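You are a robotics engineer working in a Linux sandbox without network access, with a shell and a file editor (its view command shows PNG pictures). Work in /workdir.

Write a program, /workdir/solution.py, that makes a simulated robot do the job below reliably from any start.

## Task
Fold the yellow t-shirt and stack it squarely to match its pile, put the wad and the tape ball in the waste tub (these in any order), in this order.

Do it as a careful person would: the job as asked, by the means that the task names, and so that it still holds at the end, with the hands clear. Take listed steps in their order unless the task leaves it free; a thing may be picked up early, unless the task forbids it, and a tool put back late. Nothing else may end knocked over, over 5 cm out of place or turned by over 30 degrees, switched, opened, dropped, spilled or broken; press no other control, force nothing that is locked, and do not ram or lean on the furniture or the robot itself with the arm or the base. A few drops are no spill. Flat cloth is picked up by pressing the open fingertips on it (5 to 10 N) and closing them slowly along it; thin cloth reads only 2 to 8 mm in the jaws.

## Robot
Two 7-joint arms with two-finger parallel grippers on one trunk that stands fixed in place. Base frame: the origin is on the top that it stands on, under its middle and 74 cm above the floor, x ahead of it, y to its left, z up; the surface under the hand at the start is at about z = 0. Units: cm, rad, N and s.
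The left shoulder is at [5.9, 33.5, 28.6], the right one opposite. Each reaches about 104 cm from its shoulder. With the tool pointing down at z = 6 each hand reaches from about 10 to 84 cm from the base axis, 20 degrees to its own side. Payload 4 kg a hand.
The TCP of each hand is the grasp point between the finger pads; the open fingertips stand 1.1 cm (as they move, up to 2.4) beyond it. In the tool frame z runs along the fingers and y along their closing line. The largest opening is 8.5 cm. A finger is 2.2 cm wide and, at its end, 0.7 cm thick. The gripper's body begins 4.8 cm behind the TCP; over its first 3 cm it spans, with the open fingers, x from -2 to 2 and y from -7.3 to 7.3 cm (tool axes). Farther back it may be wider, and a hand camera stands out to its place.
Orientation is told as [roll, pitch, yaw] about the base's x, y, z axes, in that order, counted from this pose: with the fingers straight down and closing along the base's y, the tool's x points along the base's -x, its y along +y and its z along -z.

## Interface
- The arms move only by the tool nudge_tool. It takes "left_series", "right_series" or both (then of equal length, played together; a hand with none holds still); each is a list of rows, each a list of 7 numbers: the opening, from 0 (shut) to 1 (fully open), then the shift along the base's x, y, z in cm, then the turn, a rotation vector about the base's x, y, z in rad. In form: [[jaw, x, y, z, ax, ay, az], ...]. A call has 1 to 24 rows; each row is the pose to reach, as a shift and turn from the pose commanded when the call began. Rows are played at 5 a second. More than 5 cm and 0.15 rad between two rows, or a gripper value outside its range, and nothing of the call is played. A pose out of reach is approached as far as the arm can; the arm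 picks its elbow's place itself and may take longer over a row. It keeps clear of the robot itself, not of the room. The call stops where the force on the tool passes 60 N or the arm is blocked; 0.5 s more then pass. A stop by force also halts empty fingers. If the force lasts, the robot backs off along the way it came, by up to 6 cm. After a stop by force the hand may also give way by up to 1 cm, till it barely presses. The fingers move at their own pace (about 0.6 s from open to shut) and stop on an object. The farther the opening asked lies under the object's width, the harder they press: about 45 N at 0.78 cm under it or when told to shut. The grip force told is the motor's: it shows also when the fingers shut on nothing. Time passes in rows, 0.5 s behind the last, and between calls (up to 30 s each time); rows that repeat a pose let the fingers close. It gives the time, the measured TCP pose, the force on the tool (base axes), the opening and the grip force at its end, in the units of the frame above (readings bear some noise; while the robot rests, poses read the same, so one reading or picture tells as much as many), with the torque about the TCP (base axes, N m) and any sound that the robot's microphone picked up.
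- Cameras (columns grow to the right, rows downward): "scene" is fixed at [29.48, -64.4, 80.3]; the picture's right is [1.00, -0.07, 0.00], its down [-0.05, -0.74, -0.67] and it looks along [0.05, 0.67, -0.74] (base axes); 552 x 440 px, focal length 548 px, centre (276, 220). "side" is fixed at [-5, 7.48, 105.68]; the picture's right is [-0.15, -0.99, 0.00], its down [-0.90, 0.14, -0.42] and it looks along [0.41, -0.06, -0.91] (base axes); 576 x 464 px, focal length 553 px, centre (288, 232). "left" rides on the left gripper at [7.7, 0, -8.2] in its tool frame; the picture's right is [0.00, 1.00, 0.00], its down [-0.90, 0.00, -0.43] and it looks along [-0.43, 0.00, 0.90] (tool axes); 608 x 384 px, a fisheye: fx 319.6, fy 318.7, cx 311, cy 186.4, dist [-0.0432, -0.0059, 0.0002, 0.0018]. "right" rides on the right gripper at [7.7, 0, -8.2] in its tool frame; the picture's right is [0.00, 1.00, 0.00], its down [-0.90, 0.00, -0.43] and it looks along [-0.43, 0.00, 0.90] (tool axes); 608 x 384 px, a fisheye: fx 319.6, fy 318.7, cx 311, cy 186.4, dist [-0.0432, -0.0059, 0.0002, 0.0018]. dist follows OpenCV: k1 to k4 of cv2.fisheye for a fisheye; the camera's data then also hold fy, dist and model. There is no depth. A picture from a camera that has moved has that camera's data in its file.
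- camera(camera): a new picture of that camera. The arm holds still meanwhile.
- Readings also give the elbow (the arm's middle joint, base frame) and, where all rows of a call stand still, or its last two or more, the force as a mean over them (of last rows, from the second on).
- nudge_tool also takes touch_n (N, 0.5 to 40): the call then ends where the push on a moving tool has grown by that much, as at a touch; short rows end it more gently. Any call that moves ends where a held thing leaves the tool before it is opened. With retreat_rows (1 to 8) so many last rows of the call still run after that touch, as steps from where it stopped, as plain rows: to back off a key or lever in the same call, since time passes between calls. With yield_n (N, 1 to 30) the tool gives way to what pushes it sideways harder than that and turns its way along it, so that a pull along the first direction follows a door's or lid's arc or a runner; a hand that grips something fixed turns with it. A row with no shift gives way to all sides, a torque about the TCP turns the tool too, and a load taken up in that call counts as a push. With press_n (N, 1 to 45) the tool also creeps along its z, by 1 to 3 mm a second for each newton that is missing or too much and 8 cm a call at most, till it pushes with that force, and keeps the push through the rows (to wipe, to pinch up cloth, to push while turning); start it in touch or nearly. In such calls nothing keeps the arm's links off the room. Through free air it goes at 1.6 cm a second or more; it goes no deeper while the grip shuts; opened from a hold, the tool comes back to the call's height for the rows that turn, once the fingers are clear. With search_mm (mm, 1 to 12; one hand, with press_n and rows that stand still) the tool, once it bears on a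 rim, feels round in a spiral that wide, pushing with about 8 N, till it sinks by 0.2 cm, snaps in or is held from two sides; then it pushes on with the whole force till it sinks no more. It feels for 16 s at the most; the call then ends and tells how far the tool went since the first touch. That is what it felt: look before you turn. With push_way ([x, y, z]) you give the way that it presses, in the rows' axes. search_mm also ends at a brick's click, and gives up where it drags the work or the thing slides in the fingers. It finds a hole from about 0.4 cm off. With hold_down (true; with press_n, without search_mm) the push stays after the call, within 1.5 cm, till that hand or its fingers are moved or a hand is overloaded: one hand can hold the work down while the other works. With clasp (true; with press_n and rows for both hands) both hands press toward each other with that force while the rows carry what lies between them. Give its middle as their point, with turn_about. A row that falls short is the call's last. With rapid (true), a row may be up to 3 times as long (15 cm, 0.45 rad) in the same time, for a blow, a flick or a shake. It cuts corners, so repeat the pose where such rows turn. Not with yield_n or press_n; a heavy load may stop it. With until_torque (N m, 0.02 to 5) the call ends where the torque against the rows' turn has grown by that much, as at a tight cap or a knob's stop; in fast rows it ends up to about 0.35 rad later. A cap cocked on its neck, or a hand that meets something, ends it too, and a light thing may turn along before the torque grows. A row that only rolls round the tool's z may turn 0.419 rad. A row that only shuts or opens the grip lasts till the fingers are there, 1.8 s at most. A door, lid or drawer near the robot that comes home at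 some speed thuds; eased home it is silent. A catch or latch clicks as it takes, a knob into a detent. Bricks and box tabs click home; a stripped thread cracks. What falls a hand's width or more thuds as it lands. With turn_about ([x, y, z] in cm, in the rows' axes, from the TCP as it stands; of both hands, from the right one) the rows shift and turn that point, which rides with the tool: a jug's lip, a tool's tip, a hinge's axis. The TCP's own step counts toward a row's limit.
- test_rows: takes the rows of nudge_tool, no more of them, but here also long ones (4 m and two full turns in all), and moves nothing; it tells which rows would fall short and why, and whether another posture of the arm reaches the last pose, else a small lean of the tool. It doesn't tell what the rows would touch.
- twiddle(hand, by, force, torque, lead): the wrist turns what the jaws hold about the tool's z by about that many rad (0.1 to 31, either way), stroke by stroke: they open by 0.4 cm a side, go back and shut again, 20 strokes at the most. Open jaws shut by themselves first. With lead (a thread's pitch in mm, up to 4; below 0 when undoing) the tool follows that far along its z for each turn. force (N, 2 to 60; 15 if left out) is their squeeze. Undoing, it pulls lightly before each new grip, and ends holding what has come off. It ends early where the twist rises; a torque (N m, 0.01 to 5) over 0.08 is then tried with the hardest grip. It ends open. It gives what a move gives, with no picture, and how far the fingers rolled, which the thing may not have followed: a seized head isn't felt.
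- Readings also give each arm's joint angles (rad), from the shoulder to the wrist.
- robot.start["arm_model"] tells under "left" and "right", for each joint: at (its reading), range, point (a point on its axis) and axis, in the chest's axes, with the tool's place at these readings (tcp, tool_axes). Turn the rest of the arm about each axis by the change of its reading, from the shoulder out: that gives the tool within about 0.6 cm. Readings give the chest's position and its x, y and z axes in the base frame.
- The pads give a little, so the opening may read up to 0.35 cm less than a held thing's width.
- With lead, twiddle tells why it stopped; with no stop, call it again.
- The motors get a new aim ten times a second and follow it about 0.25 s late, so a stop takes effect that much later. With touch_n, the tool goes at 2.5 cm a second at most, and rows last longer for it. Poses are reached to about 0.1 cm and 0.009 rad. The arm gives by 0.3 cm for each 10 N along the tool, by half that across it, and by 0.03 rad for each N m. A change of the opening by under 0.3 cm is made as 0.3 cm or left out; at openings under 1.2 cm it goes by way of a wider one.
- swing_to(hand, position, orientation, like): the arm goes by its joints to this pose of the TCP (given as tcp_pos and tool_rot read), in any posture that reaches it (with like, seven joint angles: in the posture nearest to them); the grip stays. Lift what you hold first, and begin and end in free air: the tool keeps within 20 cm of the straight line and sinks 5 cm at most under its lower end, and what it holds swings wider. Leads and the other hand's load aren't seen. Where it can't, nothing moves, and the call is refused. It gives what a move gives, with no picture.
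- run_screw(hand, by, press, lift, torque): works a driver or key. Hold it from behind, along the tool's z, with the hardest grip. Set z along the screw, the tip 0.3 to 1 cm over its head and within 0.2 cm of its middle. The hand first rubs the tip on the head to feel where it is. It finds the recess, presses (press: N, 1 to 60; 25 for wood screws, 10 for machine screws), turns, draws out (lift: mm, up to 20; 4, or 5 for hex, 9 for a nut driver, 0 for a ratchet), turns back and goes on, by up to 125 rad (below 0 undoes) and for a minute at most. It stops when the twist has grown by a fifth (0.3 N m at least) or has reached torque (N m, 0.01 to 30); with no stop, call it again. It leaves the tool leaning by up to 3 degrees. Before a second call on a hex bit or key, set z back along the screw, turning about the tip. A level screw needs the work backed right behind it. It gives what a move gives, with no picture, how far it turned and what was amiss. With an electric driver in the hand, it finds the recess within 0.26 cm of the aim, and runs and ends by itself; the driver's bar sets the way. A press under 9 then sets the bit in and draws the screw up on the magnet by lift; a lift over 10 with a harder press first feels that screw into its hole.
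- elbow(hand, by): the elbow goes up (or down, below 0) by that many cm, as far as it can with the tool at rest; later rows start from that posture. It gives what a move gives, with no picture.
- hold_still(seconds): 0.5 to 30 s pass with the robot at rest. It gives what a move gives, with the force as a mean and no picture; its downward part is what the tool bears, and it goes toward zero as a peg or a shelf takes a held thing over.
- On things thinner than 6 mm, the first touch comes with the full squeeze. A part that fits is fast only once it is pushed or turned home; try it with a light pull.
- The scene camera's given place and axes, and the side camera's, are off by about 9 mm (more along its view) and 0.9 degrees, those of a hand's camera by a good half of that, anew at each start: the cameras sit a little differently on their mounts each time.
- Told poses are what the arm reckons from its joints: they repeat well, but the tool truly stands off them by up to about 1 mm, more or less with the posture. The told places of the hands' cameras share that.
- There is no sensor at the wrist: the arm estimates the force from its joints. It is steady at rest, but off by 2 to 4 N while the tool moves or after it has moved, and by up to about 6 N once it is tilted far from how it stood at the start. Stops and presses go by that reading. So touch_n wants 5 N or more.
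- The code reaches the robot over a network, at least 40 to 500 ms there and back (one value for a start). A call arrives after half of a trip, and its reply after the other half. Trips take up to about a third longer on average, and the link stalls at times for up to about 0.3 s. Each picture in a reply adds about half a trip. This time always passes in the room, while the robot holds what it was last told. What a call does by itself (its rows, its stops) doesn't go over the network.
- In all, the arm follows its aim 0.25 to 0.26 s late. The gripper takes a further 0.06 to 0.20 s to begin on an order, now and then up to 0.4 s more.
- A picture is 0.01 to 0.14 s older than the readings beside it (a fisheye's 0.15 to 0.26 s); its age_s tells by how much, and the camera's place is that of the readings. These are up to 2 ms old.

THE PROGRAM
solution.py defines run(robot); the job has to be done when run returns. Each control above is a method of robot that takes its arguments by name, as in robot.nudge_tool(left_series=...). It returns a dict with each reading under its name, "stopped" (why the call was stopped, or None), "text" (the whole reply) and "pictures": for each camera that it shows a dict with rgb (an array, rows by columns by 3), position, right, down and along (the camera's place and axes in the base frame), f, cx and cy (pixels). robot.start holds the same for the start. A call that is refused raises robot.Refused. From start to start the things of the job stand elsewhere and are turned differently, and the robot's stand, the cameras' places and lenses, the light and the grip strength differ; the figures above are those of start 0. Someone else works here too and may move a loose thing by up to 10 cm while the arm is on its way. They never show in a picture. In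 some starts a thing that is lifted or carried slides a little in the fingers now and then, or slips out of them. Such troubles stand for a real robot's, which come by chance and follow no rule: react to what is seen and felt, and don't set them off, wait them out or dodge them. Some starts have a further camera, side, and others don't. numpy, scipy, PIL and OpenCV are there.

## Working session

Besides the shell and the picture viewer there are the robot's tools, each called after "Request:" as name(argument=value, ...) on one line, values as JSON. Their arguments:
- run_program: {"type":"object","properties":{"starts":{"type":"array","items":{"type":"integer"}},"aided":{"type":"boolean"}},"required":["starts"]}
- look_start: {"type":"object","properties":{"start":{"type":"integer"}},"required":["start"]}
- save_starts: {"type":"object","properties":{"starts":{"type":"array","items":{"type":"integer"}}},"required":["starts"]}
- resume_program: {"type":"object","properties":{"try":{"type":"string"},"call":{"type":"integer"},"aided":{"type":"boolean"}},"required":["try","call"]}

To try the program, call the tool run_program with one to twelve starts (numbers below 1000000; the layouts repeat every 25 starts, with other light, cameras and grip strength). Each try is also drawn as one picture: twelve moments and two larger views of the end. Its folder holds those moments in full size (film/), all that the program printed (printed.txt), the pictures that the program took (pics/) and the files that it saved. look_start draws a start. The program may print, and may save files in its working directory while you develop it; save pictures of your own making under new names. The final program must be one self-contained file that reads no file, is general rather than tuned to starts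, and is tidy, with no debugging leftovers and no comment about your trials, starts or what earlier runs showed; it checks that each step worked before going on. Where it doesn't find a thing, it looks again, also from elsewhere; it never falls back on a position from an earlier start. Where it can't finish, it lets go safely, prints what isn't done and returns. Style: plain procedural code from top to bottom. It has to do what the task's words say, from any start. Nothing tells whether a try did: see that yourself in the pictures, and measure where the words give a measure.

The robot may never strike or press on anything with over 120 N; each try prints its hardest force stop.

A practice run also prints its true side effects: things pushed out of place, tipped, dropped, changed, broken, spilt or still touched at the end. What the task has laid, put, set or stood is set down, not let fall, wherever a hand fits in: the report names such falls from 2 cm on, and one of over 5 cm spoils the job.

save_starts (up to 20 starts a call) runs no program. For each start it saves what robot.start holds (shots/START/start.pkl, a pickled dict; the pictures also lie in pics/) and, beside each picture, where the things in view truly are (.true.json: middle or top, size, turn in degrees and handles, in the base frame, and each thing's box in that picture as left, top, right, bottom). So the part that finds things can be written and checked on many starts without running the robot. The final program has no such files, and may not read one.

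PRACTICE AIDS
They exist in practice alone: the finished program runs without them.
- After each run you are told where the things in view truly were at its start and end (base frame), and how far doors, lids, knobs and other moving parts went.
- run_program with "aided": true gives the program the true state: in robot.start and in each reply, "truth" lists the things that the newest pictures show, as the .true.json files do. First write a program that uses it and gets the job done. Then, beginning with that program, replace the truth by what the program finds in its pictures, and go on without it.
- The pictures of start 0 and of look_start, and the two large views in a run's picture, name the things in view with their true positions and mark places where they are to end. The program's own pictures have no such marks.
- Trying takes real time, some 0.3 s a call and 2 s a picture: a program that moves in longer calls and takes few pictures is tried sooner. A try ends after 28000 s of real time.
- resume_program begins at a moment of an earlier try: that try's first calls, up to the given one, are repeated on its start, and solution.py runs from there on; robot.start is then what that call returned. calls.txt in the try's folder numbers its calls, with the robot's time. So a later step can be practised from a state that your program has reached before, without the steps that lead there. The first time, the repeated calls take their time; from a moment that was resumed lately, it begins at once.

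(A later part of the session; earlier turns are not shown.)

View /workdir/v/a.png

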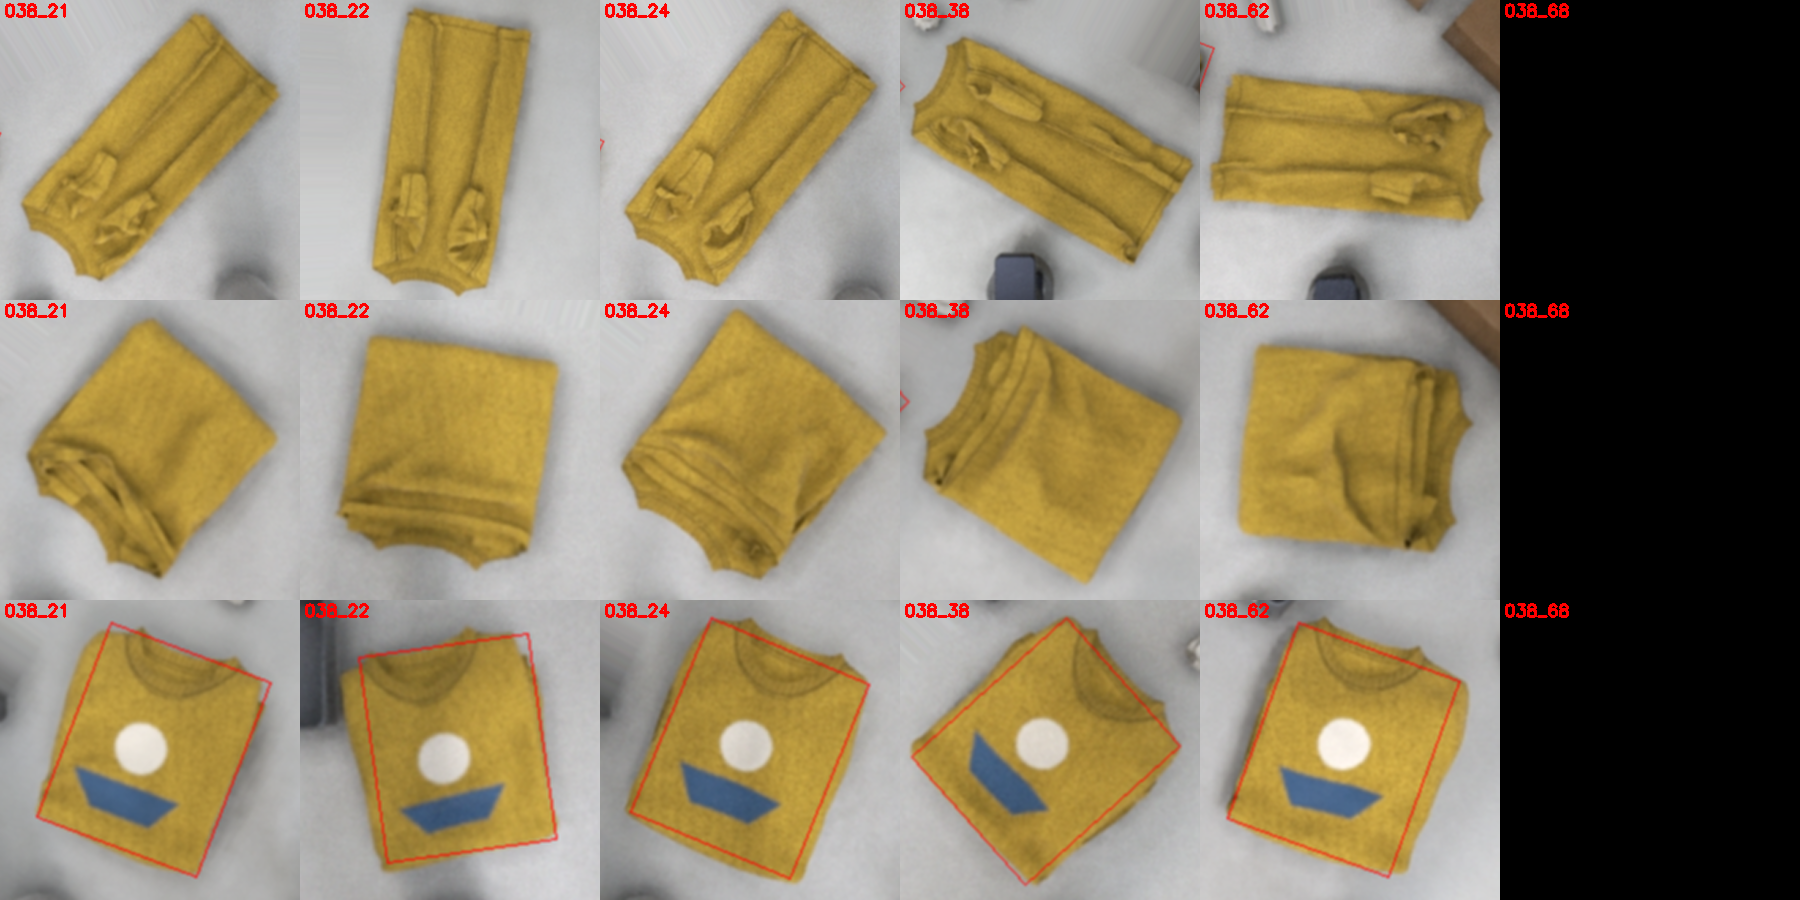

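```bash
cd /workdir && wc -l p1.py p2.py p3.py p4.py && cat p1.py
```

```text
  456 p1.py
  187 p2.py
  202 p3.py
  470 p4.py
 1315 total
"""Fold the yellow t-shirt, stack it on its pile, then put the wad and the tape ball in the tub.

The shirt is lifted by its cuffs, laid out, lifted again by its hem and laid face down. Its
sides are folded in and its hem is folded up. The packet is then turned over onto the pile.
Everything is found in the pictures of the hand cameras. Lengths are in cm.

A hand's pose is [x, y, z, yaw, lean_x, lean_y, jaw]: the place of its fingertips, its turn about
the vertical, the angle by which the fingers point away from straight down, and their opening.
A frame is [x, y, heading]; a point of the shirt is (from the collar down, to the left).
"""
import itertools

import cv2
import numpy as np
from scipy import ndimage
from scipy.optimize import least_squares
from scipy.spatial.distance import cdist
from scipy.spatial.transform import Rotation

HANDS = ("left", "right")
OTHER = {"left": "right", "right": "left"}
SIDE = {"left": 1, "right": -1}
QUARTER = np.pi / 2
UP = np.array([0.0, 0.0, 1.0])
FINGERS_DOWN = np.diag([-1.0, 1.0, -1.0])
UPPER_ARM, FOREARM, HAND, FINGERTIP = 42.1, 31.4, 33.4, 2.4
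CAMERA = np.array([7.7, 0.0, -10.6])

# Balls [x, y, z, radius] that enclose the hand (tool axes, from the fingertips) and the mast.
HAND_BALLS = np.array([[0, 0, -2, 1.5], [0, 4.5, -8, 2.4], [0, -4.5, -8, 2.4], [7.7, 0, -12, 3],
                       [-4.5, 0, -15, 2.5], [0, 0, -14, 4.5], [0, 0, -20, 4.8], [0, 0, -27, 4.8]])
MAST_BALLS = np.vstack([[0, 0, 5, 5], np.linspace([0.5, 0, 10, 3], [-16, 0, 74, 3], 12)])

# Pictures are flattened onto this grid of the bench top.
PER_CM = 6
CORNER = np.array([-20.0, -70.0])
GRID = CORNER + np.dstack(np.meshgrid(np.arange(110 * PER_CM), np.arange(160 * PER_CM))) / PER_CM

# The things of the job.
SHIRT_LENGTH, SHIRT_WIDTH, CUFF_SPAN = 43.5, 31.5, 46.0
SLEEVE_LEVEL, PATCH_LEVEL = 10.0, 17.4
TUB_SIZE, TUB_HEIGHT = np.array([14.4, 11.4]), 6.0
PILE_HEIGHT, PARCEL_HEIGHT = 4.2, 9.0
LITTER = ("wad", "tape ball")
LITTER_RADIUS = 2.2

state = {}


# ---------------------------------------------------------------------------- geometry

def unit(angle):
    return np.array([np.cos(angle), np.sin(angle)])


def heading(vector):
    return np.arctan2(vector[1], vector[0])


def wrap(angle):
    return (angle + np.pi) % (2 * np.pi) - np.pi


def norm(vectors):
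    return np.linalg.norm(vectors, axis=-1)


def rotation(vector):
    return cv2.Rodrigues(np.array(vector, float))[0]


def rotation_vector(matrix):
    return Rotation.from_matrix(matrix).as_rotvec()


def frame_axes(frame):
    return np.array([unit(frame[2]), unit(frame[2] + QUARTER)])


def on_bench(frame, points):
    return frame[:2] + np.asarray(points, float) @ frame_axes(frame)


def in_frame(frame, points):
    return (np.asarray(points) - frame[:2]) @ frame_axes(frame).T


def moved(frame, along):
    return np.r_[on_bench(frame, [along, 0]), frame[2]]


def between(left, right):
    return np.r_[(left + right) / 2, wrap(heading(left - right) - QUARTER)]


def frames_between(one, two):
    """Five frames from one to the other; the turn leads through straight ahead, never backward."""
    return np.linspace([*one[:2], wrap(one[2])], [*two[:2], wrap(two[2])], 5)


def at_height(points, z):
    return np.concatenate([points, np.full((*np.shape(points)[:-1], 1), float(z))], -1)


def rectangle(points, about):
    """Frame and size of the smallest rectangle round the points, headed nearest to `about`."""
    centre, size, angle = cv2.minAreaRect(np.float32(points))
    quarters = round(wrap(about - np.radians(angle)) / QUARTER)
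    turn = about + wrap(np.radians(angle) + quarters * QUARTER - about)
    return np.array([*centre, turn]), np.array(size[::-1] if quarters % 2 else size)


def box(frame, size):
    return on_bench(frame, np.array([[1, 1], [-1, 1], [-1, -1], [1, -1]]) * size / 2)


def cheapest(choices):
    return min(choices, key=lambda choice: choice[0])


def require(condition, trouble):
    if not condition:
        raise RuntimeError(trouble)


# ---------------------------------------------------------------------------- arm model

def pose(xy=np.nan, z=np.nan, yaw=np.nan, lean=np.nan, jaw=np.nan):
    """A pose to go to; what is left out stays as it is."""
    return np.array([*np.broadcast_to(xy, 2), z, yaw, *np.broadcast_to(lean, 2), jaw], float)


def tool_axes(q):
    """Columns: toward the hand's camera, along the closing line, along the fingers."""
    return rotation([q[5], -q[4], 0]) @ rotation(q[3] * UP) @ FINGERS_DOWN


def shoulder(hand):
    return state["shoulder"][hand]


def easy_yaw(hand, xy, yaw=None):
    """The middle of the wrist's range at a place, or the turn equal to yaw that is nearest to it."""
    middle = heading(xy - shoulder(hand)[:2]) + SIDE[hand] * np.pi
    return middle if yaw is None else middle + wrap(yaw - middle)


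def elbow_and_wrist(hand, q, axes):
    """Where they are in a pose, with the elbow up."""
    wrist = q[:3] - HAND * axes[:, 2]
    span = norm(wrist - shoulder(hand))
    out = (wrist - shoulder(hand)) / span
    above = (UP - out[2] * out) / max(norm(out[:2]), 1e-6)
    cosine = min((span ** 2 + UPPER_ARM ** 2 - FOREARM ** 2) / (2 * span * UPPER_ARM), 1)
    return shoulder(hand) + UPPER_ARM * (cosine * out + np.sqrt(1 - cosine ** 2) * above), wrist


def upright_joints(hand, q):
    """The joint angles that give a pose with the elbow up."""
    axes = tool_axes(q)
    elbow, wrist = elbow_and_wrist(hand, q, axes)
    azimuth = heading(wrist - shoulder(hand))
    upper, fore = (np.arctan2(link[:2] @ unit(azimuth), link[2])
                   for link in (elbow - shoulder(hand), wrist - elbow))
    forearm = Rotation.from_euler("ZY", [azimuth, fore]).as_matrix()
    twist, bend, roll = Rotation.from_matrix(forearm.T @ axes).as_euler("ZYZ")
    side, rough = SIDE[hand], SIDE[hand] * (easy_yaw(hand, wrist[:2]) - q[3])
    return np.array([-side * azimuth, upper, 0, wrap(fore - upper), side * twist, bend,
                     np.clip(rough + wrap(np.pi + side * roll - rough), -3, 3)])


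def chain(hand, joints):
    """Points and directions of the joints' axes, the TCP and the tool's axes at given angles."""
    model = state["robot"].start["arm_model"][hand]
    turn, shift, points, directions = np.eye(3), state["chest"], [], []
    for point, axis, change in zip(model["point"], model["axis"], joints - np.array(model["at"])):
        points.append(shift + turn @ point)
        directions.append(turn @ axis)
        turn = turn @ rotation(change * np.array(axis))
        shift = points[-1] - turn @ point
    return (np.array(points), np.array(directions), shift + turn @ model["tcp"],
            turn @ np.transpose(model["tool_axes"]))


def follow(hand, joints, q):
    """The joint angles that the arm comes to by its least motion to a nearby pose."""
    axes, free = tool_axes(q), True
    low, high = np.transpose(state["robot"].start["arm_model"][hand]["range"])
    for share in (0.5, 1, 1, 1):
        points, directions, tcp, now = chain(hand, joints)
        jacobian = np.hstack([np.cross(directions, tcp - points) / 100, directions]).T * free
        error = np.r_[(q[:3] - FINGERTIP * axes[:, 2] - tcp) / 100, rotation_vector(axes @ now.T)]
        joints = np.clip(joints + share * np.linalg.pinv(jacobian, 0.005) @ error, low, high)
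        free = (joints > low) & (joints < high)
    return joints


def arm_balls(hand, q, elbow=None):
    """Balls round the hand (8), the forearm (5), the upper arm (5) and the arm's post (4)."""
    axes = tool_axes(q)
    upright, wrist = elbow_and_wrist(hand, q, axes)
    joints = np.array([wrist, upright if elbow is None else elbow, shoulder(hand),
                       shoulder(hand) * [1, 1, 0]])
    stations = np.r_[0:2:0.2, 2, 2.3, 2.6, 2.9]
    links = np.maximum(1 - abs(stations[:, None] - np.arange(4)), 0) @ joints
    return np.vstack([np.c_[q[:3] + HAND_BALLS[:, :3] @ axes.T, HAND_BALLS[:, 3]],
                      np.c_[links, np.interp(stations, [1.2, 1.8, 2, 2.6], [5.2, 7.7, 7.7, 5.2])]])


def overlap(balls, others):
    """How deep each ball comes into the nearest of the others."""
    return (balls[:, 3:] + others[:, 3] - cdist(balls[:, :3], others[:, :3])).max(1)


def beyond(balls, limits="walls"):
    """How far each ball reaches past the limits, which are lines [normal x, normal y, distance]."""
    return (balls[:, :2] @ state[limits][:, :2].T - state[limits][:, 2]).max(1) + balls[:, 3]


def strain(poses, hands, margin=0):
    """By how much the poses pass the joints' ranges or come too near the robot and the room."""
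    balls = {hand: arm_balls(hand, poses[hand]) for hand in HANDS}
    excess = []
    for hand in hands:
        q, own = poses[hand], balls[hand]
        wrist, elbow = own[8, :3], own[13, :3]
        span = norm(wrist - shoulder(hand))
        forearm = (wrist - elbow) @ tool_axes(q)
        bend = np.arctan2(norm(forearm[:2]), forearm[2])
        rough = q[3] - easy_yaw(hand, wrist[:2])
        roll = rough + wrap(heading(forearm) - rough)
        sunk = own[1:8, 3] + 1.5 - own[1:8, 2]
        excess += [[26 - span, span - 71, 30 * (bend - 1.93), 20 * (0.3 - bend),
                    15 * (abs(roll) - 2.98), 16 - norm((wrist - shoulder(hand))[:2])],
                   overlap(own[:17], np.vstack([balls[OTHER[hand]], MAST_BALLS])) + state["clearance"] + margin,
                   overlap(own[:8], own[15:]) + 2, beyond(own) + 1.5, beyond(own[13:14]) + 4.5,
                   sunk, 4 * np.minimum(beyond(own[1:8], "parcels") + 1.5, sunk + PARCEL_HEIGHT)]
    return np.maximum(np.concatenate(excess), 0)


def ease(wanted, start=None, others=None, margin=0):
    """Lean and turn the hands as little as makes their poses reachable; also gives the cost."""
    hands = list(wanted)

    def changed(x):
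        return {h: wanted[h] + np.r_[0, 0, 0, d, 0] for h, d in zip(hands, x.reshape(-1, 3))}

    def residuals(x):
        poses = changed(x)
        # Near the bench it matters most that the two fingertips keep their heights.
        tilts = [np.interp(wanted[h][2], [0.7, 1, 14], [12, 4, 2])
                 * (tool_axes(poses[h])[2, 1] - tool_axes(wanted[h])[2, 1]) for h in hands]
        return np.r_[x * np.tile([3.5, 2.5, 2.5], len(hands)), tilts,
                     strain({**(others or state["pose"]), **poses}, hands, margin)]

    def solved(guess):
        x = np.ravel(guess)
        fit = least_squares(lambda change: residuals(x + change), 0 * x, x_scale=0.2, ftol=1e-3, max_nfev=25)
        return changed(x + fit.x), fit.cost

    fits = [solved([np.zeros(3) if start is None else start[hand] for hand in hands])]
    if start is None and fits[0][1] > 1.5:
        fits += [solved([sign * guess] * len(hands)) for guess in np.diag([1, 0.5, 0.5]) for sign in (1, -1)]
    return min(fits, key=lambda fit: fit[1])


def effort(ways, every=1, margin=0):
    """How awkward it is for the hands to take the poses of their ways, one after the other."""
    total, eased_by = 0, None
    for poses in list(zip(*ways.values()))[::every]:
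        wanted = dict(zip(ways, poses))
        eased, cost = ease(wanted, eased_by, margin=margin)
        total, eased_by = total + cost, {hand: (eased[hand] - wanted[hand])[3:6] for hand in ways}
    return total


def joined(stations, period=np.pi):
    """Each hand's way through the stations, turned by as many periods as suits its wrist."""
    ways = {hand: np.array([poses[hand] for poses in stations]) for hand in stations[0]}
    for hand, way in ways.items():
        way[:, 3] = np.unwrap(way[:, 3])
        lacking = [easy_yaw(hand, q[:2]) - q[3] for q in way]
        way[:, 3] += period * round((max(lacking) + min(lacking)) / 2 / period)
    return ways


def abreast(frame, along, spacing, z, lean=0.0):
    """Shut hands on either side of the frame's axis; a spacing below 0 swaps their sides."""
    poses = {}
    for hand in HANDS:
        inward = frame[2] - np.sign(SIDE[hand] * spacing) * QUARTER
        place = on_bench(frame, [along, SIDE[hand] * spacing / 2])
        poses[hand] = pose(place, z, inward, lean * unit(inward), 0)
    return poses


# ---------------------------------------------------------------------------- moving

def read(hand, name):
    return np.array(state["reading"][f"{hand}_{name}"], float)


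def pose_of(hand, joints, tcp, axes, jaw):
    """The pose with this TCP and these axes; the joint angles tell its whole turns."""
    fingers = axes[:, 2]
    lean = unit(heading(fingers)) * np.arccos(min(-fingers[2], 1))
    yaw = heading(-(rotation([-lean[1], lean[0], 0]) @ axes)[:, 0])
    roll = joints[6] + joints[4] * np.cos(joints[5])
    rough = easy_yaw(hand, (tcp - HAND * fingers)[:2]) - SIDE[hand] * roll
    return np.r_[tcp + FINGERTIP * fingers, rough + wrap(yaw - rough), lean, jaw]


def measured_pose(hand, jaw):
    axes = Rotation.from_euler("xyz", read(hand, "tool_rot")).as_matrix() @ FINGERS_DOWN
    return pose_of(hand, read(hand, "joint angles"), read(hand, "tcp_pos"), axes, jaw)


def swing(hand, q):
    """Turn the arm's joints evenly to a pose with the elbow up; tells whether it got there."""
    if norm((q - state["pose"][hand])[:6]) < 0.2 and abs(read(hand, "joint angles")[2]) < 0.3:
        return True
    robot, axes = state["robot"], tool_axes(q)
    try:
        state["reading"] = robot.swing_to(
            hand=hand, position=(q[:3] - FINGERTIP * axes[:, 2]).tolist(),
            orientation=Rotation.from_matrix(axes @ FINGERS_DOWN).as_euler("xyz").tolist(),
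            like=upright_joints(hand, q).tolist())
    except robot.Refused:
        return False
    state["pose"][hand] = measured_pose(hand, state["pose"][hand][6])
    return not state["reading"]["stopped"]


def safe_rows(hand, poses):
    """How many of the poses can be played before the elbow drifts too far, or toward a wall."""
    joints = read(hand, "joint angles")
    drift = max(abs(joints[2]) + 0.3, 0.9)
    for count, q in enumerate(poses):
        joints = follow(hand, joints, q)
        elbows = [chain(hand, joints)[0][3], elbow_and_wrist(hand, q, tool_axes(q))[0]]
        depth, least = beyond(at_height(elbows, 8.5))
        if depth > max(least + 1.5, 0) or (abs(joints[2]) > drift and q[2] > 8 and count):
            return count
    return len(poses)


def row(start, q):
    before, after = tool_axes(start), tool_axes(q)
    shift = q[:3] - start[:3] - FINGERTIP * (after - before)[:, 2]
    return np.r_[np.clip(q[6] / 8.5, 0, 1), shift, rotation_vector(after @ before.T)]


def play(steps, **options):
    """Send the poses in as few calls as may be; tells whether the last one was reached."""
    hands, start = list(steps[0]), dict(state["pose"])
    while steps:
        batch = steps[:1] + list(itertools.takewhile(
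            lambda step: all(norm((step[h] - start[h])[3:6]) < 2.5 for h in hands), steps[1:24]))
        for hand in hands:
            poses = [step[hand] for step in batch]
            aloft = state["pose"][hand][2] > 9
            if safe_rows(hand, poses) < (len(poses) if aloft else 1):
                state["reading"] = state["robot"].elbow(hand=hand, by=30)
                if aloft:
                    swing(hand, state["pose"][hand])
            batch = batch[:max(safe_rows(hand, poses), 1)]
        series = {f"{h}_series": [row(start[h], step[h]).tolist() for step in batch] for h in hands}
        state["reading"] = state["robot"].nudge_tool(**series, **options)
        start, steps = batch[-1], steps[len(batch):]
        reached = {hand: measured_pose(hand, start[hand][6]) for hand in hands}
        state["pose"].update(reached)
        if state["reading"]["stopped"] or any(norm((reached[h] - start[h])[:3]) > 1.5 for h in hands):
            state["wanted"].update(reached)
            return False
    return True


def move(ways, step=4.5, turn=0.13, **options):
    """Take the hands together through their lists of poses, by at most `step` cm a row."""
    hands = list(ways)
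    wanted = {hand: state["wanted"][hand] for hand in hands}
    steps = [{hand: state["pose"][hand] for hand in hands}]
    eased_by = {h: np.clip(steps[0][h] - wanted[h], -1.4, 1.4)[3:6] for h in hands}
    for goals in zip(*ways.values()):
        goal = {h: np.where(np.isnan(q), wanted[h], q) for h, q in zip(hands, goals)}
        change = {h: goal[h] - wanted[h] for h in hands}
        knots = max(max(norm(d[:3]) / step, norm(d[3:6]) / turn) for d in change.values()) / 1.9
        for share in np.linspace(0, 1, int(knots) + 2)[1:]:
            knot = {h: wanted[h] + share * change[h] for h in hands}
            eased, last = ease(knot, eased_by)[0], steps[-1]
            eased_by = {h: (eased[h] - knot[h])[3:6] for h in hands}
            jumps = [row(last[h], eased[h]) for h in hands]
            rows = max(max(norm(jump[1:4]) / step, norm(jump[4:]) / turn) for jump in jumps)
            steps += [{h: last[h] + part * (eased[h] - last[h]) for h in hands}
                      for part in np.linspace(0, 1, int(rows) + 2)[1:]]
        wanted = goal
    state["wanted"].update(wanted)
    return play(steps[1:], **options)


def resting_pose(hand, outward, roll=0):
    xy = shoulder(hand)[:2] + 38 * unit(SIDE[hand] * outward)
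    return pose(xy, 18, easy_yaw(hand, xy) - SIDE[hand] * roll, 0, state["pose"][hand][6])


def out_of_the_way(hand, place):
    """A resting pose in which the arm leaves a place free and the hand has room to turn."""
    choices = []
    for outward in np.radians(np.arange(-40, 71, 10)):
        q = resting_pose(hand, outward)
        balls = arm_balls(hand, q)[:15]
        needed = np.linspace(place, shoulder(OTHER[hand])[:2], 6)
        distance = min(norm(balls[:, :2] - place).min(), cdist(balls[:, :2], needed).min() + 12, 38)
        choices.append((5 * max(beyond(balls[:1])[0] + 11, 0) - distance + 2 * abs(outward), q))
    return cheapest(choices)[1]


def route_cost(route):
    """How long and how tight a route of swings, each a hand and its pose, is."""
    poses, cost = dict(state["pose"]), 0
    for hand, q in route:
        path = np.linspace(upright_joints(hand, poses[hand]), upright_joints(hand, q), 14)
        cost += 0.2 + 0.3 * np.ptp(path, 0).max()
        for joints in path[1:-1] if np.ptp(path, 0).max() > 0.05 else []:
            poses[hand] = pose_of(hand, joints, *chain(hand, joints)[2:], 0)
            cost += (strain(poses, [hand])[6:] ** 2).sum() + max(11 - poses[hand][2], 0) ** 2
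        poses[hand] = q
    return cost


def routes_to(goals):
    """Routes to the goals, the best first; the later ones lean the hands farther off the robot."""
    for margin in (0, 3.5, 7.5):
        ends, routes = {**state["pose"], **ease(goals, margin=margin)[0]}, []
        for first, second in itertools.permutations(HANDS):
            apart = pose(12 * unit(heading(ends[second] - ends[first])), 4, 0, 0, 0)
            waits = [state["pose"][second], out_of_the_way(second, ends[first][:2]),
                     ease({second: ends[second] + apart}, others=ends)[0][second]]
            detours = [ends[first]] + [resting_pose(first, -0.4, upright_joints(first, poses[first])[6])
                                       for poses in (state["pose"], ends)]
            routes += [[(second, wait), (first, detour), (first, ends[first]), (second, ends[second])]
                       for wait, detour in itertools.product(waits, detours)]
        yield from sorted(routes, key=route_cost)[:4]


def travel(goals):
    """Bring the hands to their poses, above the things on the bench and clear of each other."""
    low = [hand for hand in HANDS if state["pose"][hand][2] < 13]
    if low:
        move({hand: [pose(z=14)] for hand in low})
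    require(any(all(swing(*leg) for leg in route) for route in routes_to(goals)),
            "a hand cannot get to its place")
    if any(state["pose"][hand][6] != q[6] for hand, q in goals.items()):
        play([{hand: np.r_[state["pose"][hand][:6], q[6]] for hand, q in goals.items()}])
    state["wanted"].update(goals)
```

```bash
cd /workdir && cat p4.py
```

```text
# ---------------------------------------------------------------------------- handling cloth

def holding(hands, least=0.08):
    return all(read(hand, "width") > least for hand in hands)


def hover(ways, jaw):
    """Bring the open hands over the starts of their ways; gives the poses in which they grip there."""
    grips = ease({hand: way[0] for hand, way in ways.items()})[0]
    travel({hand: pose(q[:2], 14, q[3], q[4:6], jaw) for hand, q in grips.items()})
    return {hand: q + pose(0, abs(tool_axes(q)[2, 0]), 0, 0, 0) for hand, q in grips.items()}


def let_go(hands, away=0):
    """Open the fingers a little and draw them off the cloth."""
    now = state["wanted"]
    move({hand: [pose(jaw=3), pose(now[hand][:2] + away, now[hand][2] + 2), pose(z=now[hand][2] + 10)]
          for hand in hands})


def rub(ways, changes):
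    """Press the open fingertips on the cloth at the start of each way, and move them on it."""
    grips = hover(ways, 3)
    if not move({hand: [q + pose(0, z, 0, 0, 3) for z in (3, 0.6)] for hand, q in grips.items()}, touch_n=15):
        state["clearance"] = min(state["clearance"] + 1.5, 5.5)
        return False
    play([{hand: state["pose"][hand] + change for hand in grips} for change in [0] * 4 + changes],
         press_n=9, push_way=[0, 0, -1])
    state["wanted"].update({hand: q + pose(0, 0, 0, 0, 3) + changes[-1] for hand, q in grips.items()})
    return True


def pinch(ways):
    """Pinch up flat cloth at the start of each way; tells whether every hand has some."""
    if rub(ways, [pose(0, 0, 0, 0, -1.5), pose(0, 0, 0, 0, -3)]) and holding(ways):
        return True
    let_go(ways)
    return False


def scoop(ways, out, depth, thickness, tilt):
    """One finger holds a folded edge down while the other sweeps under all of its layers."""
    sweep = []
    for jaw in [*np.arange(depth + 1.2, 1.3, -0.5), 0, 0, 0]:
        half = max(jaw, 1) / 2
        drawn_back = 5.7 - np.sqrt(5.7 ** 2 - (half - 0.6) ** 2)
        z = max((half + 0.7) * np.sin(tilt) + 0.05, thickness - half * np.sin(tilt)) - drawn_back
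        sweep.append(pose((half * np.cos(tilt) - depth) * out, z, 0, -tilt * out, jaw))
    sweep = [sweep[0] + pose(0, z, 0, 0, 0) for z in (5, 1)] + sweep
    move({hand: q + sweep for hand, q in hover(ways, depth + 1.2).items()})
    if holding(ways, 0.7 * thickness):
        return True
    let_go(ways, 2 * out)
    return False


def carry(ways):
    """Take held cloth on to the end of the ways; tells whether it is still held there."""
    ahead, arrived = ways, False
    while not arrived:
        passed = sum(norm((way - state["pose"][hand])[:, :3]) for hand, way in ahead.items()).argmin()
        ahead = {hand: way[passed + 1:] for hand, way in ahead.items()}
        arrived = not all(len(way) for way in ahead.values()) or move(ahead, step=3)
    return holding(ways)


# ---------------------------------------------------------------------------- spreading

def mirrored(points):
    return np.vstack([points, np.array(points)[::-1] * [1, -1]])


def best_place(footprint, stations, work):
    """A frame with room for the footprint, in which `work` gives a low cost."""
    crowded = 0.3 * np.clip(2 - state["room"], 0, 4) ** 2 + 0.0015 * np.maximum(6 - state["room"], 0)
    coarse, origins = crowded[::PER_CM, ::PER_CM] - crowded.max(), GRID[::PER_CM, ::PER_CM].reshape(-1, 1, 2)

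    def covered(corners):
        return cv2.fillPoly(np.zeros((121, 121)), [np.int32(60.5 + corners)], 1)

    def askew(frame):
        return (frame[2] ** 2 + wrap(frame[2] + np.pi * (stations[0][1] < 0)) ** 2) / 2

    def cost(frame):
        cells = on_bench(frame, np.argwhere(covered(footprint).T) - 60)
        return sample(crowded, cells).sum() + askew(frame) + work(frame)

    # How far the hands have to reach at the stations picks one origin for each heading.
    choices = []
    for turned in np.radians(np.arange(-180, 180, 10))[:, None] * UP:
        shape = covered(on_bench(turned, footprint))
        rough = cv2.filter2D(coarse, -1, shape, borderType=cv2.BORDER_CONSTANT).ravel()
        rough += crowded.max() * shape.sum() + askew(turned)
        for hand, way in joined([abreast(turned, *station) for station in stations]).items():
            own, other = (norm(origins + way[:, :2] - shoulder(h)[:2]) for h in (hand, OTHER[hand]))
            mast = norm(origins + way[:, :2])
            rough += 0.02 * (np.maximum([28 - own, own - 68, 22 - other, 18 - mast], 0) ** 2).sum((0, 2))
        choices.append((rough.min(), turned + np.r_[origins[rough.argmin(), 0], 0]))
    best = cheapest((cost(frame), frame) for _, frame in sorted(choices, key=lambda choice: choice[0])[:9])
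    for step in (3, 3, 1.5, 1):
        for change in step * np.diag([1, 1, 0.03]):
            change[:2] -= 22 * change[2] * unit(best[1][2] + QUARTER)
            best = cheapest([best] + [(cost(frame), frame) for frame in best[1] + [change, -change]])
    return best[1]


def find_hem(outline):
    """The shirt's frame and width as told by a straight end between two square sides, or None twice."""
    edge = mirrored([[-back, SHIRT_WIDTH / 2] for back in range(2, 9)] + [[0, out] for out in range(1, 15)])
    fits = []
    for turned in np.radians(np.arange(360))[:, None] * UP:
        level, across = in_frame(turned, outline).T
        sides = across[abs(level.max() - level - 4.5) < 0.5]
        end = np.median(level[level > level.max() - 2]), (sides.min() + sides.max()) / 2
        frame = np.r_[on_bench(turned, end), turned[2]]
        fits.append((np.mean(cdist(on_bench(frame, edge), outline).min(1) ** 2) ** 0.5, frame))
    misfit, frame = cheapest(fits)
    if misfit > 0.8:
        return None, None
    left, right = outline[cdist(on_bench(frame, mirrored([[3, SHIRT_WIDTH / 2 + 3]])), outline).argmin(1)]
    return moved(between(left, right), -SHIRT_LENGTH), norm(left - right)


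def shirt_axis(hem, outline):
    """The frame that runs from between the collar's tips to the middle of the hem."""
    level, across = in_frame(hem, outline).T
    collar = outline[[np.where(side * across > 0, level, np.inf).argmin() for side in (1, -1)]].mean(0)
    end = on_bench(hem, [SHIRT_LENGTH, 0])
    return moved(np.r_[end, heading(end - collar)], -SHIRT_LENGTH)


def half_width(frame, outline, side, level):
    """How far the cloth reaches to one side at a level."""
    points = in_frame(frame, outline)
    return (side * points[abs(points[:, 0] - level) < 1, 1]).max(initial=0)


def lies_flat(hem, outline, slack):
    frame = shirt_axis(hem, outline)
    widths = np.array([[half_width(frame, outline, side, level) for side in (1, -1)]
                       for level in (SLEEVE_LEVEL, 24, 30, 36, 41)]) - SHIRT_WIDTH / 2
    return (abs(in_frame(frame, outline)[:, 0].min()) < 3.5 and abs(wrap(frame[2] - hem[2])) < 0.05 * slack
            and widths[0].min() > 0 and abs(widths[1:]).max() < slack)


def shake_out(outline):
    """Lift a crumpled shirt by two corners far apart and draw it out so that its hem shows."""
    corners = square_corners(outline, 3)
    pairs = [(one[0] + two[0] - 0.02 * min(norm(one[1] - two[1]), 25), one, two)
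             for one, two in itertools.combinations(corners, 2) if norm(one[1] - two[1]) > 16]
    if pairs:
        grips = np.array([place + 1.3 * legs.sum(0) for _, place, legs in cheapest(pairs)[1:]])
    else:
        grips = outline[list(np.unravel_index(cdist(outline, outline).argmax(), [len(outline)] * 2))]
        grips += 0.05 * (grips[::-1] - grips)
    right, left = sorted(grips, key=lambda point: point[1])
    now = between(left, right)
    lift = [(now, 0, norm(left - right), 0), (now, 0, norm(left - right) - 2, 18)]
    stations = [(42, CUFF_SPAN, 41), (48, CUFF_SPAN, 38), (26, CUFF_SPAN, 28), (14, CUFF_SPAN - 2, 16),
                (9, 34, 4), (8, 32, 1.5)]
    footprint = mirrored([[6, 19], [16, 19], [36, 17], [47, 15]])

    def ways_to(place, span=np.inf):
        across = [(frame, 0, spacing, 40) for frame, spacing
                  in zip(frames_between(now, moved(place, 42))[1:], (28, 35, 41))]
        return joined([abreast(frame, along, min(spacing, span), z) for frame, along, spacing, z
                       in lift + across + [(place, *station) for station in stations]])

    def work(place):
        return 0.5 * effort(ways_to(place), 2) + effort(joined([abreast(place, 33, 28, 0)]))

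    place = best_place(footprint, stations[1::4], work)
    ways = ways_to(place)
    if pinch(ways):
        move({hand: way[1:2] for hand, way in ways.items()}, step=3)
        # The hands part only till the cloth between them is taut.
        if not move({hand: way[2:6] for hand, way in ways.items()}, touch_n=12) and state["reading"]["stopped"]:
            ways = ways_to(place, norm((state["pose"]["left"] - state["pose"]["right"])[:2]) - 2)
        carry(ways)
        let_go(ways)
        state["shirt"] = on_bench(place, footprint)


def lay_by_hem(hem, width, turn_over):
    """Lift the shirt by the corners of its hem and lay it down, collar first, where it folds well."""
    swapped = np.argmin([effort(joined([abreast(hem, SHIRT_LENGTH - 1, sign * 28, 0)])) - 4 * sign
                         for sign in (1, -1)])
    before, after = np.pi * swapped * UP, np.pi * (swapped != turn_over) * UP
    lift = [(moved(hem, SHIRT_LENGTH - 1) + before, width - 3, 0), (moved(hem, 34) + before, 28, 24)]
    stations = [(along, 28 * np.cos(after[2]), z) for along, z in ((1, 46), (1, 42), (37, 5), (42, 1))]
    footprint = mirrored([[0, 6], [4, 13], [13, 20], [19, 16], [SHIRT_LENGTH + 3, 16]])

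    def ways_to(place):
        across = [(frame, 28, 46) for frame in frames_between(moved(hem, 37) + before, place + after)[1:-1]]
        return joined([abreast(frame, 0, spacing, z) for frame, spacing, z in lift + across]
                      + [abreast(place, *station) for station in stations])

    def work(place):
        folds = [(SLEEVE_LEVEL, 18, 10), (SHIRT_LENGTH - 2, 15, 10)]
        stacking = [abreast(place, along, 13, 2, 0.15) for along in (42, 7)]
        stacking += [abreast(state["pile"][0], 0, 14, 5.5, 0.15)]
        return (0.5 * effort(ways_to(place), 2) + effort(joined(stacking, 2 * np.pi))
                + 3 * sum(folding_ways(place, side, folds)[0] for side in (1, -1)))

    place = best_place(footprint, stations[::3] + [(7, 13, 2), (42, 13, 2)], work)
    ways = ways_to(place)
    if pinch(ways):
        carry(ways)
        let_go(ways)
        state["shirt"] = on_bench(place, footprint)


def spread_shirt():
    """Get the shirt to lie flat with its back up; gives its frame."""
    for attempt in range(12):
        colour, outline = see_shirt()
        hem, width = find_hem(outline)
        flat = hem is not None and lies_flat(hem, outline, min(0.7 + 0.4 * attempt, 2.3))
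        if hem is None:
            shake_out(outline)
        elif flat and not blue_patches(colour, outline):
            return shirt_axis(hem, outline)
        else:
            lay_by_hem(hem, width, turn_over=flat)
    return require(False, "the shirt does not come to lie flat")


# ---------------------------------------------------------------------------- folding

def folding_ways(frame, side, points):
    """Cost and ways of turning points (level, distance out, fold line) of one side over."""
    places = on_bench(frame, [(level, side * out) for level, out, _ in points])
    hands = min(itertools.permutations(HANDS, len(points)),
                key=lambda order: norm(places - [shoulder(hand)[:2] for hand in order]).sum())
    choices = []
    for order in (hands, hands[::-1])[:1 + (0 < np.ptp(places[:, 1]) < 12)]:
        ways = joined([{hand: pose(on_bench(frame, [level, side * (line + (out - line) * np.cos(angle))]),
                                   0.8 * (out - line) * np.sin(angle) + np.sqrt(angle / np.pi), frame[2], 0, 0)
                        for hand, (level, out, line) in zip(order, points)}
                       for angle in np.linspace(0, np.pi, 7)])
        choices.append((effort(ways, 6), ways))
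    return cheapest(choices)


def best_turned(ways):
    """The ways with each hand's camera on the side where it has room."""
    for hand, way in list(ways.items()):
        choices = [{**ways, **joined([{hand: q + pose(0, 0, turn, 0, 0)} for q in way], 2 * np.pi)}
                   for turn in (0, np.pi)]
        ways = min(choices, key=lambda turned: effort(turned, 6, 1.5))
    return ways


def make_room(ways, shift):
    """Slide the edge inward where a hand does not fit over it; that way then draws it out again."""
    starts = {hand: way[:1] for hand, way in ways.items()}
    for hand in ways:
        inward = {hand: starts[hand] + pose(shift, 0, 0, 0, 0)}
        if effort({**starts, **inward}) < effort(starts) - 0.8:
            rub(inward, [pose(share * shift, 0, 0, 0, 0) for share in np.linspace(0, 1, 8)])
            starts.update(inward)
    return {hand: np.vstack([starts[hand], way[0] + pose(0, 1, 0, 0, 0), way[1:]]) for hand, way in ways.items()}


def fold_side(frame, side):
    """Fold one side in to the pile's width, by its sleeve and its hem; tells whether both are in."""
    half = state["size"][1] / 2
    for _ in range(4):
        level, across = in_frame(frame, state["shirt"]).T
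        sleeve = np.argmax(np.minimum(side * across, 19.5) - 0.4 * abs(level - SLEEVE_LEVEL))
        points = [(level[sleeve], min(side * across[sleeve], 19.5) - 1.5, half + 0.8),
                  (SHIRT_LENGTH - 2, half_width(frame, state["shirt"], side, SHIRT_LENGTH - 2) - 1.15, half + 0.4)]
        points = [(level, out, min(line, out - 2)) for level, out, line in points if out > half + 0.6]
        if not points:
            return True
        ways = make_room(best_turned(folding_ways(frame, side, points)[1]), -4 * side * frame_axes(frame)[1])
        if pinch(ways):
            carry(ways)
            let_go(ways)
            state["folds"].append((ways, 0))
        see_shirt()
    return False


def measure_strip(frame):
    """The frame at the middle of the strip's hem, the strip's length, and the hem's two corners."""
    strip, (length, _) = rectangle(state["shirt"], frame[2])
    level, across = in_frame(strip, state["shirt"]).T
    hem = np.median(level[(level > 0) & (abs(across) < 4)])
    chest, waist = (on_bench(strip, [along, sum(side * half_width(strip, state["shirt"], side, along) / 2
                                                for side in (1, -1))]) for along in (7 - length / 2, 4))
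    axis = np.r_[waist, heading(waist - chest)]
    return moved(axis, hem - 4), length / 2 + hem, state["shirt"][np.argmax([level + across, level - across], 1)]


def fold_hem_up(frame):
    """Fold the strip over to the pile's length; tells whether that gave a neat packet."""
    size = state["size"]
    for attempt in range(3):
        hem, length, (left, right) = measure_strip(frame)
        inset = 1.2 + 0.3 * attempt
        spacing, travelled = max(norm(left - right) - 2.4, 12.8), 2 * (length - size[0] - inset) - 3.7
        arc = [(0.13, 7), (0.31, 13), (0.52, 17), (0.72, 13.5), (0.9, 8), (1, 3.5)]
        stations = [(between(left, right), 0, 0)] + [(hem, share * travelled, z) for share, z in arc]
        ways = joined([abreast(end, -inset - back, spacing, z, 0.15) for end, back, z in stations], 2 * np.pi)
        if pinch(ways):
            carry(ways)
            let_go(ways)
            state["folds"].append((ways, 0.8))
            state["shirt"] = box(moved(hem, size[0] / 2 - length), size)
            break
        see_shirt()
    outline = see_shirt(0.8)[1]
    folded = rectangle(outline, frame[2])[1]
    return abs(folded - size).max() < 2.5 and area(outline) > 0.85 * folded.prod()


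def unfold():
    """Take back the folds that were made, the last one first."""
    while state["folds"]:
        ways, height = state["folds"].pop()
        for way in ways.values():
            way[[0, -1], 2] = 1.5, height
        back = {hand: way[::-1] for hand, way in ways.items()}
        if pinch(back):
            carry(back)


# ---------------------------------------------------------------------------- stacking

def turn_onto_pile(frame):
    """Lift the packet by its fold and lay it face up on the pile; tells whether it got there."""
    pile = see_pile()[0]
    for _ in range(3):
        packet, (length, width) = rectangle(see_shirt(0.8)[1], frame[2])
        hang = length - 2.8
        lifted, over = moved(packet, length / 2 - 16), moved(pile, length / 2)
        stations = [(lifted, 16, 0), (lifted, 10, 12), (lifted, 3, 21)]
        stations += [(frame, 3, hang + 9) for frame in frames_between(lifted, over)]
        # The loose ends are drawn up over the pile's edge, so that none of them turns under.
        stations += [(over, along, z) for along, z in ((3, hang + 2.5), (-4, hang + 1.5), (7 - hang, 15),
                                                       (3 - hang, 10), (-hang, PILE_HEIGHT + 1.3))]
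        ways = joined([abreast(frame, along, width - 4.6, z, 0.15) for frame, along, z in stations], 2 * np.pi)
        if scoop(ways, unit(packet[2]), 3.2, 0.8, 0.35):
            break
    else:
        return False
    carry({hand: way[:8] for hand, way in ways.items()})
    # The packet has to stop swinging before it lands.
    state["reading"] = state["robot"].hold_still(seconds=3)
    if not holding(ways):
        carry({hand: way[7::-1] + pose(0, 1, 0, 0, 0) for hand, way in ways.items()})
        let_go(ways)
        return False
    carry({hand: way[7:] for hand, way in ways.items()})
    let_go(ways, -1.5 * unit(pile[2]))
    state["folds"].append((ways, PILE_HEIGHT + 0.6))
    return True


def covers_pile():
    """Whether the packet lies face up on the pile, edge on edge."""
    pile, size = state["pile"][0], state["size"]
    colour, outline = see_cloth(box(pile, size + 6), PILE_HEIGHT + 0.8)
    patches = [in_frame(pile, centre(patch)) for patch in blue_patches(colour, outline)]
    return (len(patches) == 1 and norm(patches[0] - [size[0] / 2 - PATCH_LEVEL, 0]) < 2.2
            and (abs(in_frame(pile, outline)) - size / 2).max() < 2)


def fold_and_stack():
    """Tells whether the shirt has come to lie neatly on its pile."""
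    for _ in range(3):
        unfold()
        frame = spread_shirt()
        spread = state["shirt"]
        if (fold_side(frame, 1) and fold_side(frame, -1) and fold_hem_up(frame)
                and turn_onto_pile(frame) and covers_pile()):
            return True
        state["shirt"] = spread
    return False


# ---------------------------------------------------------------------------- litter

def lies_in_tub(name):
    tub, view = see_tub()
    colour = flatten(view, 2)[0]
    shows = is_grey(colour) & (colour.mean(2) > 0.55) if name == "wad" else is_brown(colour)
    return bool(outlines(shows & filled(box(tub, TUB_SIZE - 1.5)), 5))


def pick_up(name):
    """Grip the thing with the left hand and lift it; tells whether it is held."""
    place = see_litter(name)
    forward = state["walls"][1, :2]
    yaw = easy_yaw("left", place, heading(-forward))
    for _ in range(3):
        # The lean keeps the hand's camera off the things along the back of the bench.
        travel({"left": pose(place - 5 * forward, 14, yaw, 0.3 * forward, 8.5),
                "right": out_of_the_way("right", place)})
        before = place
        place = fit_litter(name, [take_view("left")], state["bench"] & (norm(GRID - before) < 14))
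        if place is None:
            return False
        state[name] = place
        if norm(place - before) < 2:
            break
    if move({"left": [pose(place - 1.2 * forward, 5.5)]}) and move({"left": [pose(place + 0.3 * forward, 0.7)]}, touch_n=8):
        move({"left": [pose(jaw=0)] * 3})
    move({"left": [pose(z=14)]}, step=3)
    return holding(["left"], 1.5)


def put_in_tub(name):
    """Set the thing down on the tub's floor, in its own half; tells whether it lies there."""
    for _ in range(6):
        if pick_up(name):
            tub = see_tub(jaw=0)[0]
            place = on_bench(tub, [3.2 if name == "wad" else -3.2, 0])
            travel({"left": pose(place, 14, easy_yaw("left", place, tub[2] + np.pi), 0, 0)})
            if holding(["left"], 1.5) and move({"left": [pose(z=7.5)]}):
                move({"left": [pose(z=1.2)]}, touch_n=8)
                move({"left": [pose(jaw=2 * LITTER_RADIUS + 0.9)] * 3 + [pose(z=14)]}, step=2)
            if lies_in_tub(name):
                return True
    return False


# ---------------------------------------------------------------------------- the job

def begin(robot):
    state.update(robot=robot, reading=robot.start, chest=np.array(robot.start["chest position"]),
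                 mount={}, shoulder={}, pose={}, wanted={}, folds=[], clearance=2.5)
    for hand in HANDS:
        state["mount"][hand] = np.zeros(6)
        state["shoulder"][hand] = state["chest"] + robot.start["arm_model"][hand]["point"][0] * (1 - UP)
        state["pose"][hand] = state["wanted"][hand] = measured_pose(hand, 8.5)
    # Till the bench has been seen, the arms go little farther to the sides than they stand.
    state["walls"] = np.array([[0, side, max(46, side * read(hand, "tcp_pos")[1] + 12,
                                             side * read(hand, "elbow")[1] + 7)] for hand, side in SIDE.items()])
    state["parcels"] = np.array([[1, 0, 55]])


def clear_hands():
    """Set down what is still held, and lift the hands."""
    full = [hand for hand in HANDS if state["pose"][hand][6] == 0 and holding([hand])]
    if full:
        move({hand: [pose(z=1.5)] for hand in full}, touch_n=8)
        move({hand: [pose(jaw=5.5)] * 3 for hand in full})
    move({hand: [pose(z=max(state["pose"][hand][2], 18))] for hand in HANDS})


def run(robot):
    begin(robot)
    to_do = {"shirt": "the shirt is not neatly on its pile",
             **{name: f"the {name} is not in the tub" for name in LITTER}}
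    try:
        survey()
        if fold_and_stack():
            del to_do["shirt"]
        for name in LITTER:
            if put_in_tub(name):
                del to_do[name]
    except (RuntimeError, robot.Refused) as trouble:
        print(f"Stopped: {trouble}.")
    clear_hands()
    if to_do:
        print(f"Not done: {'; '.join(to_do.values())}.")
```

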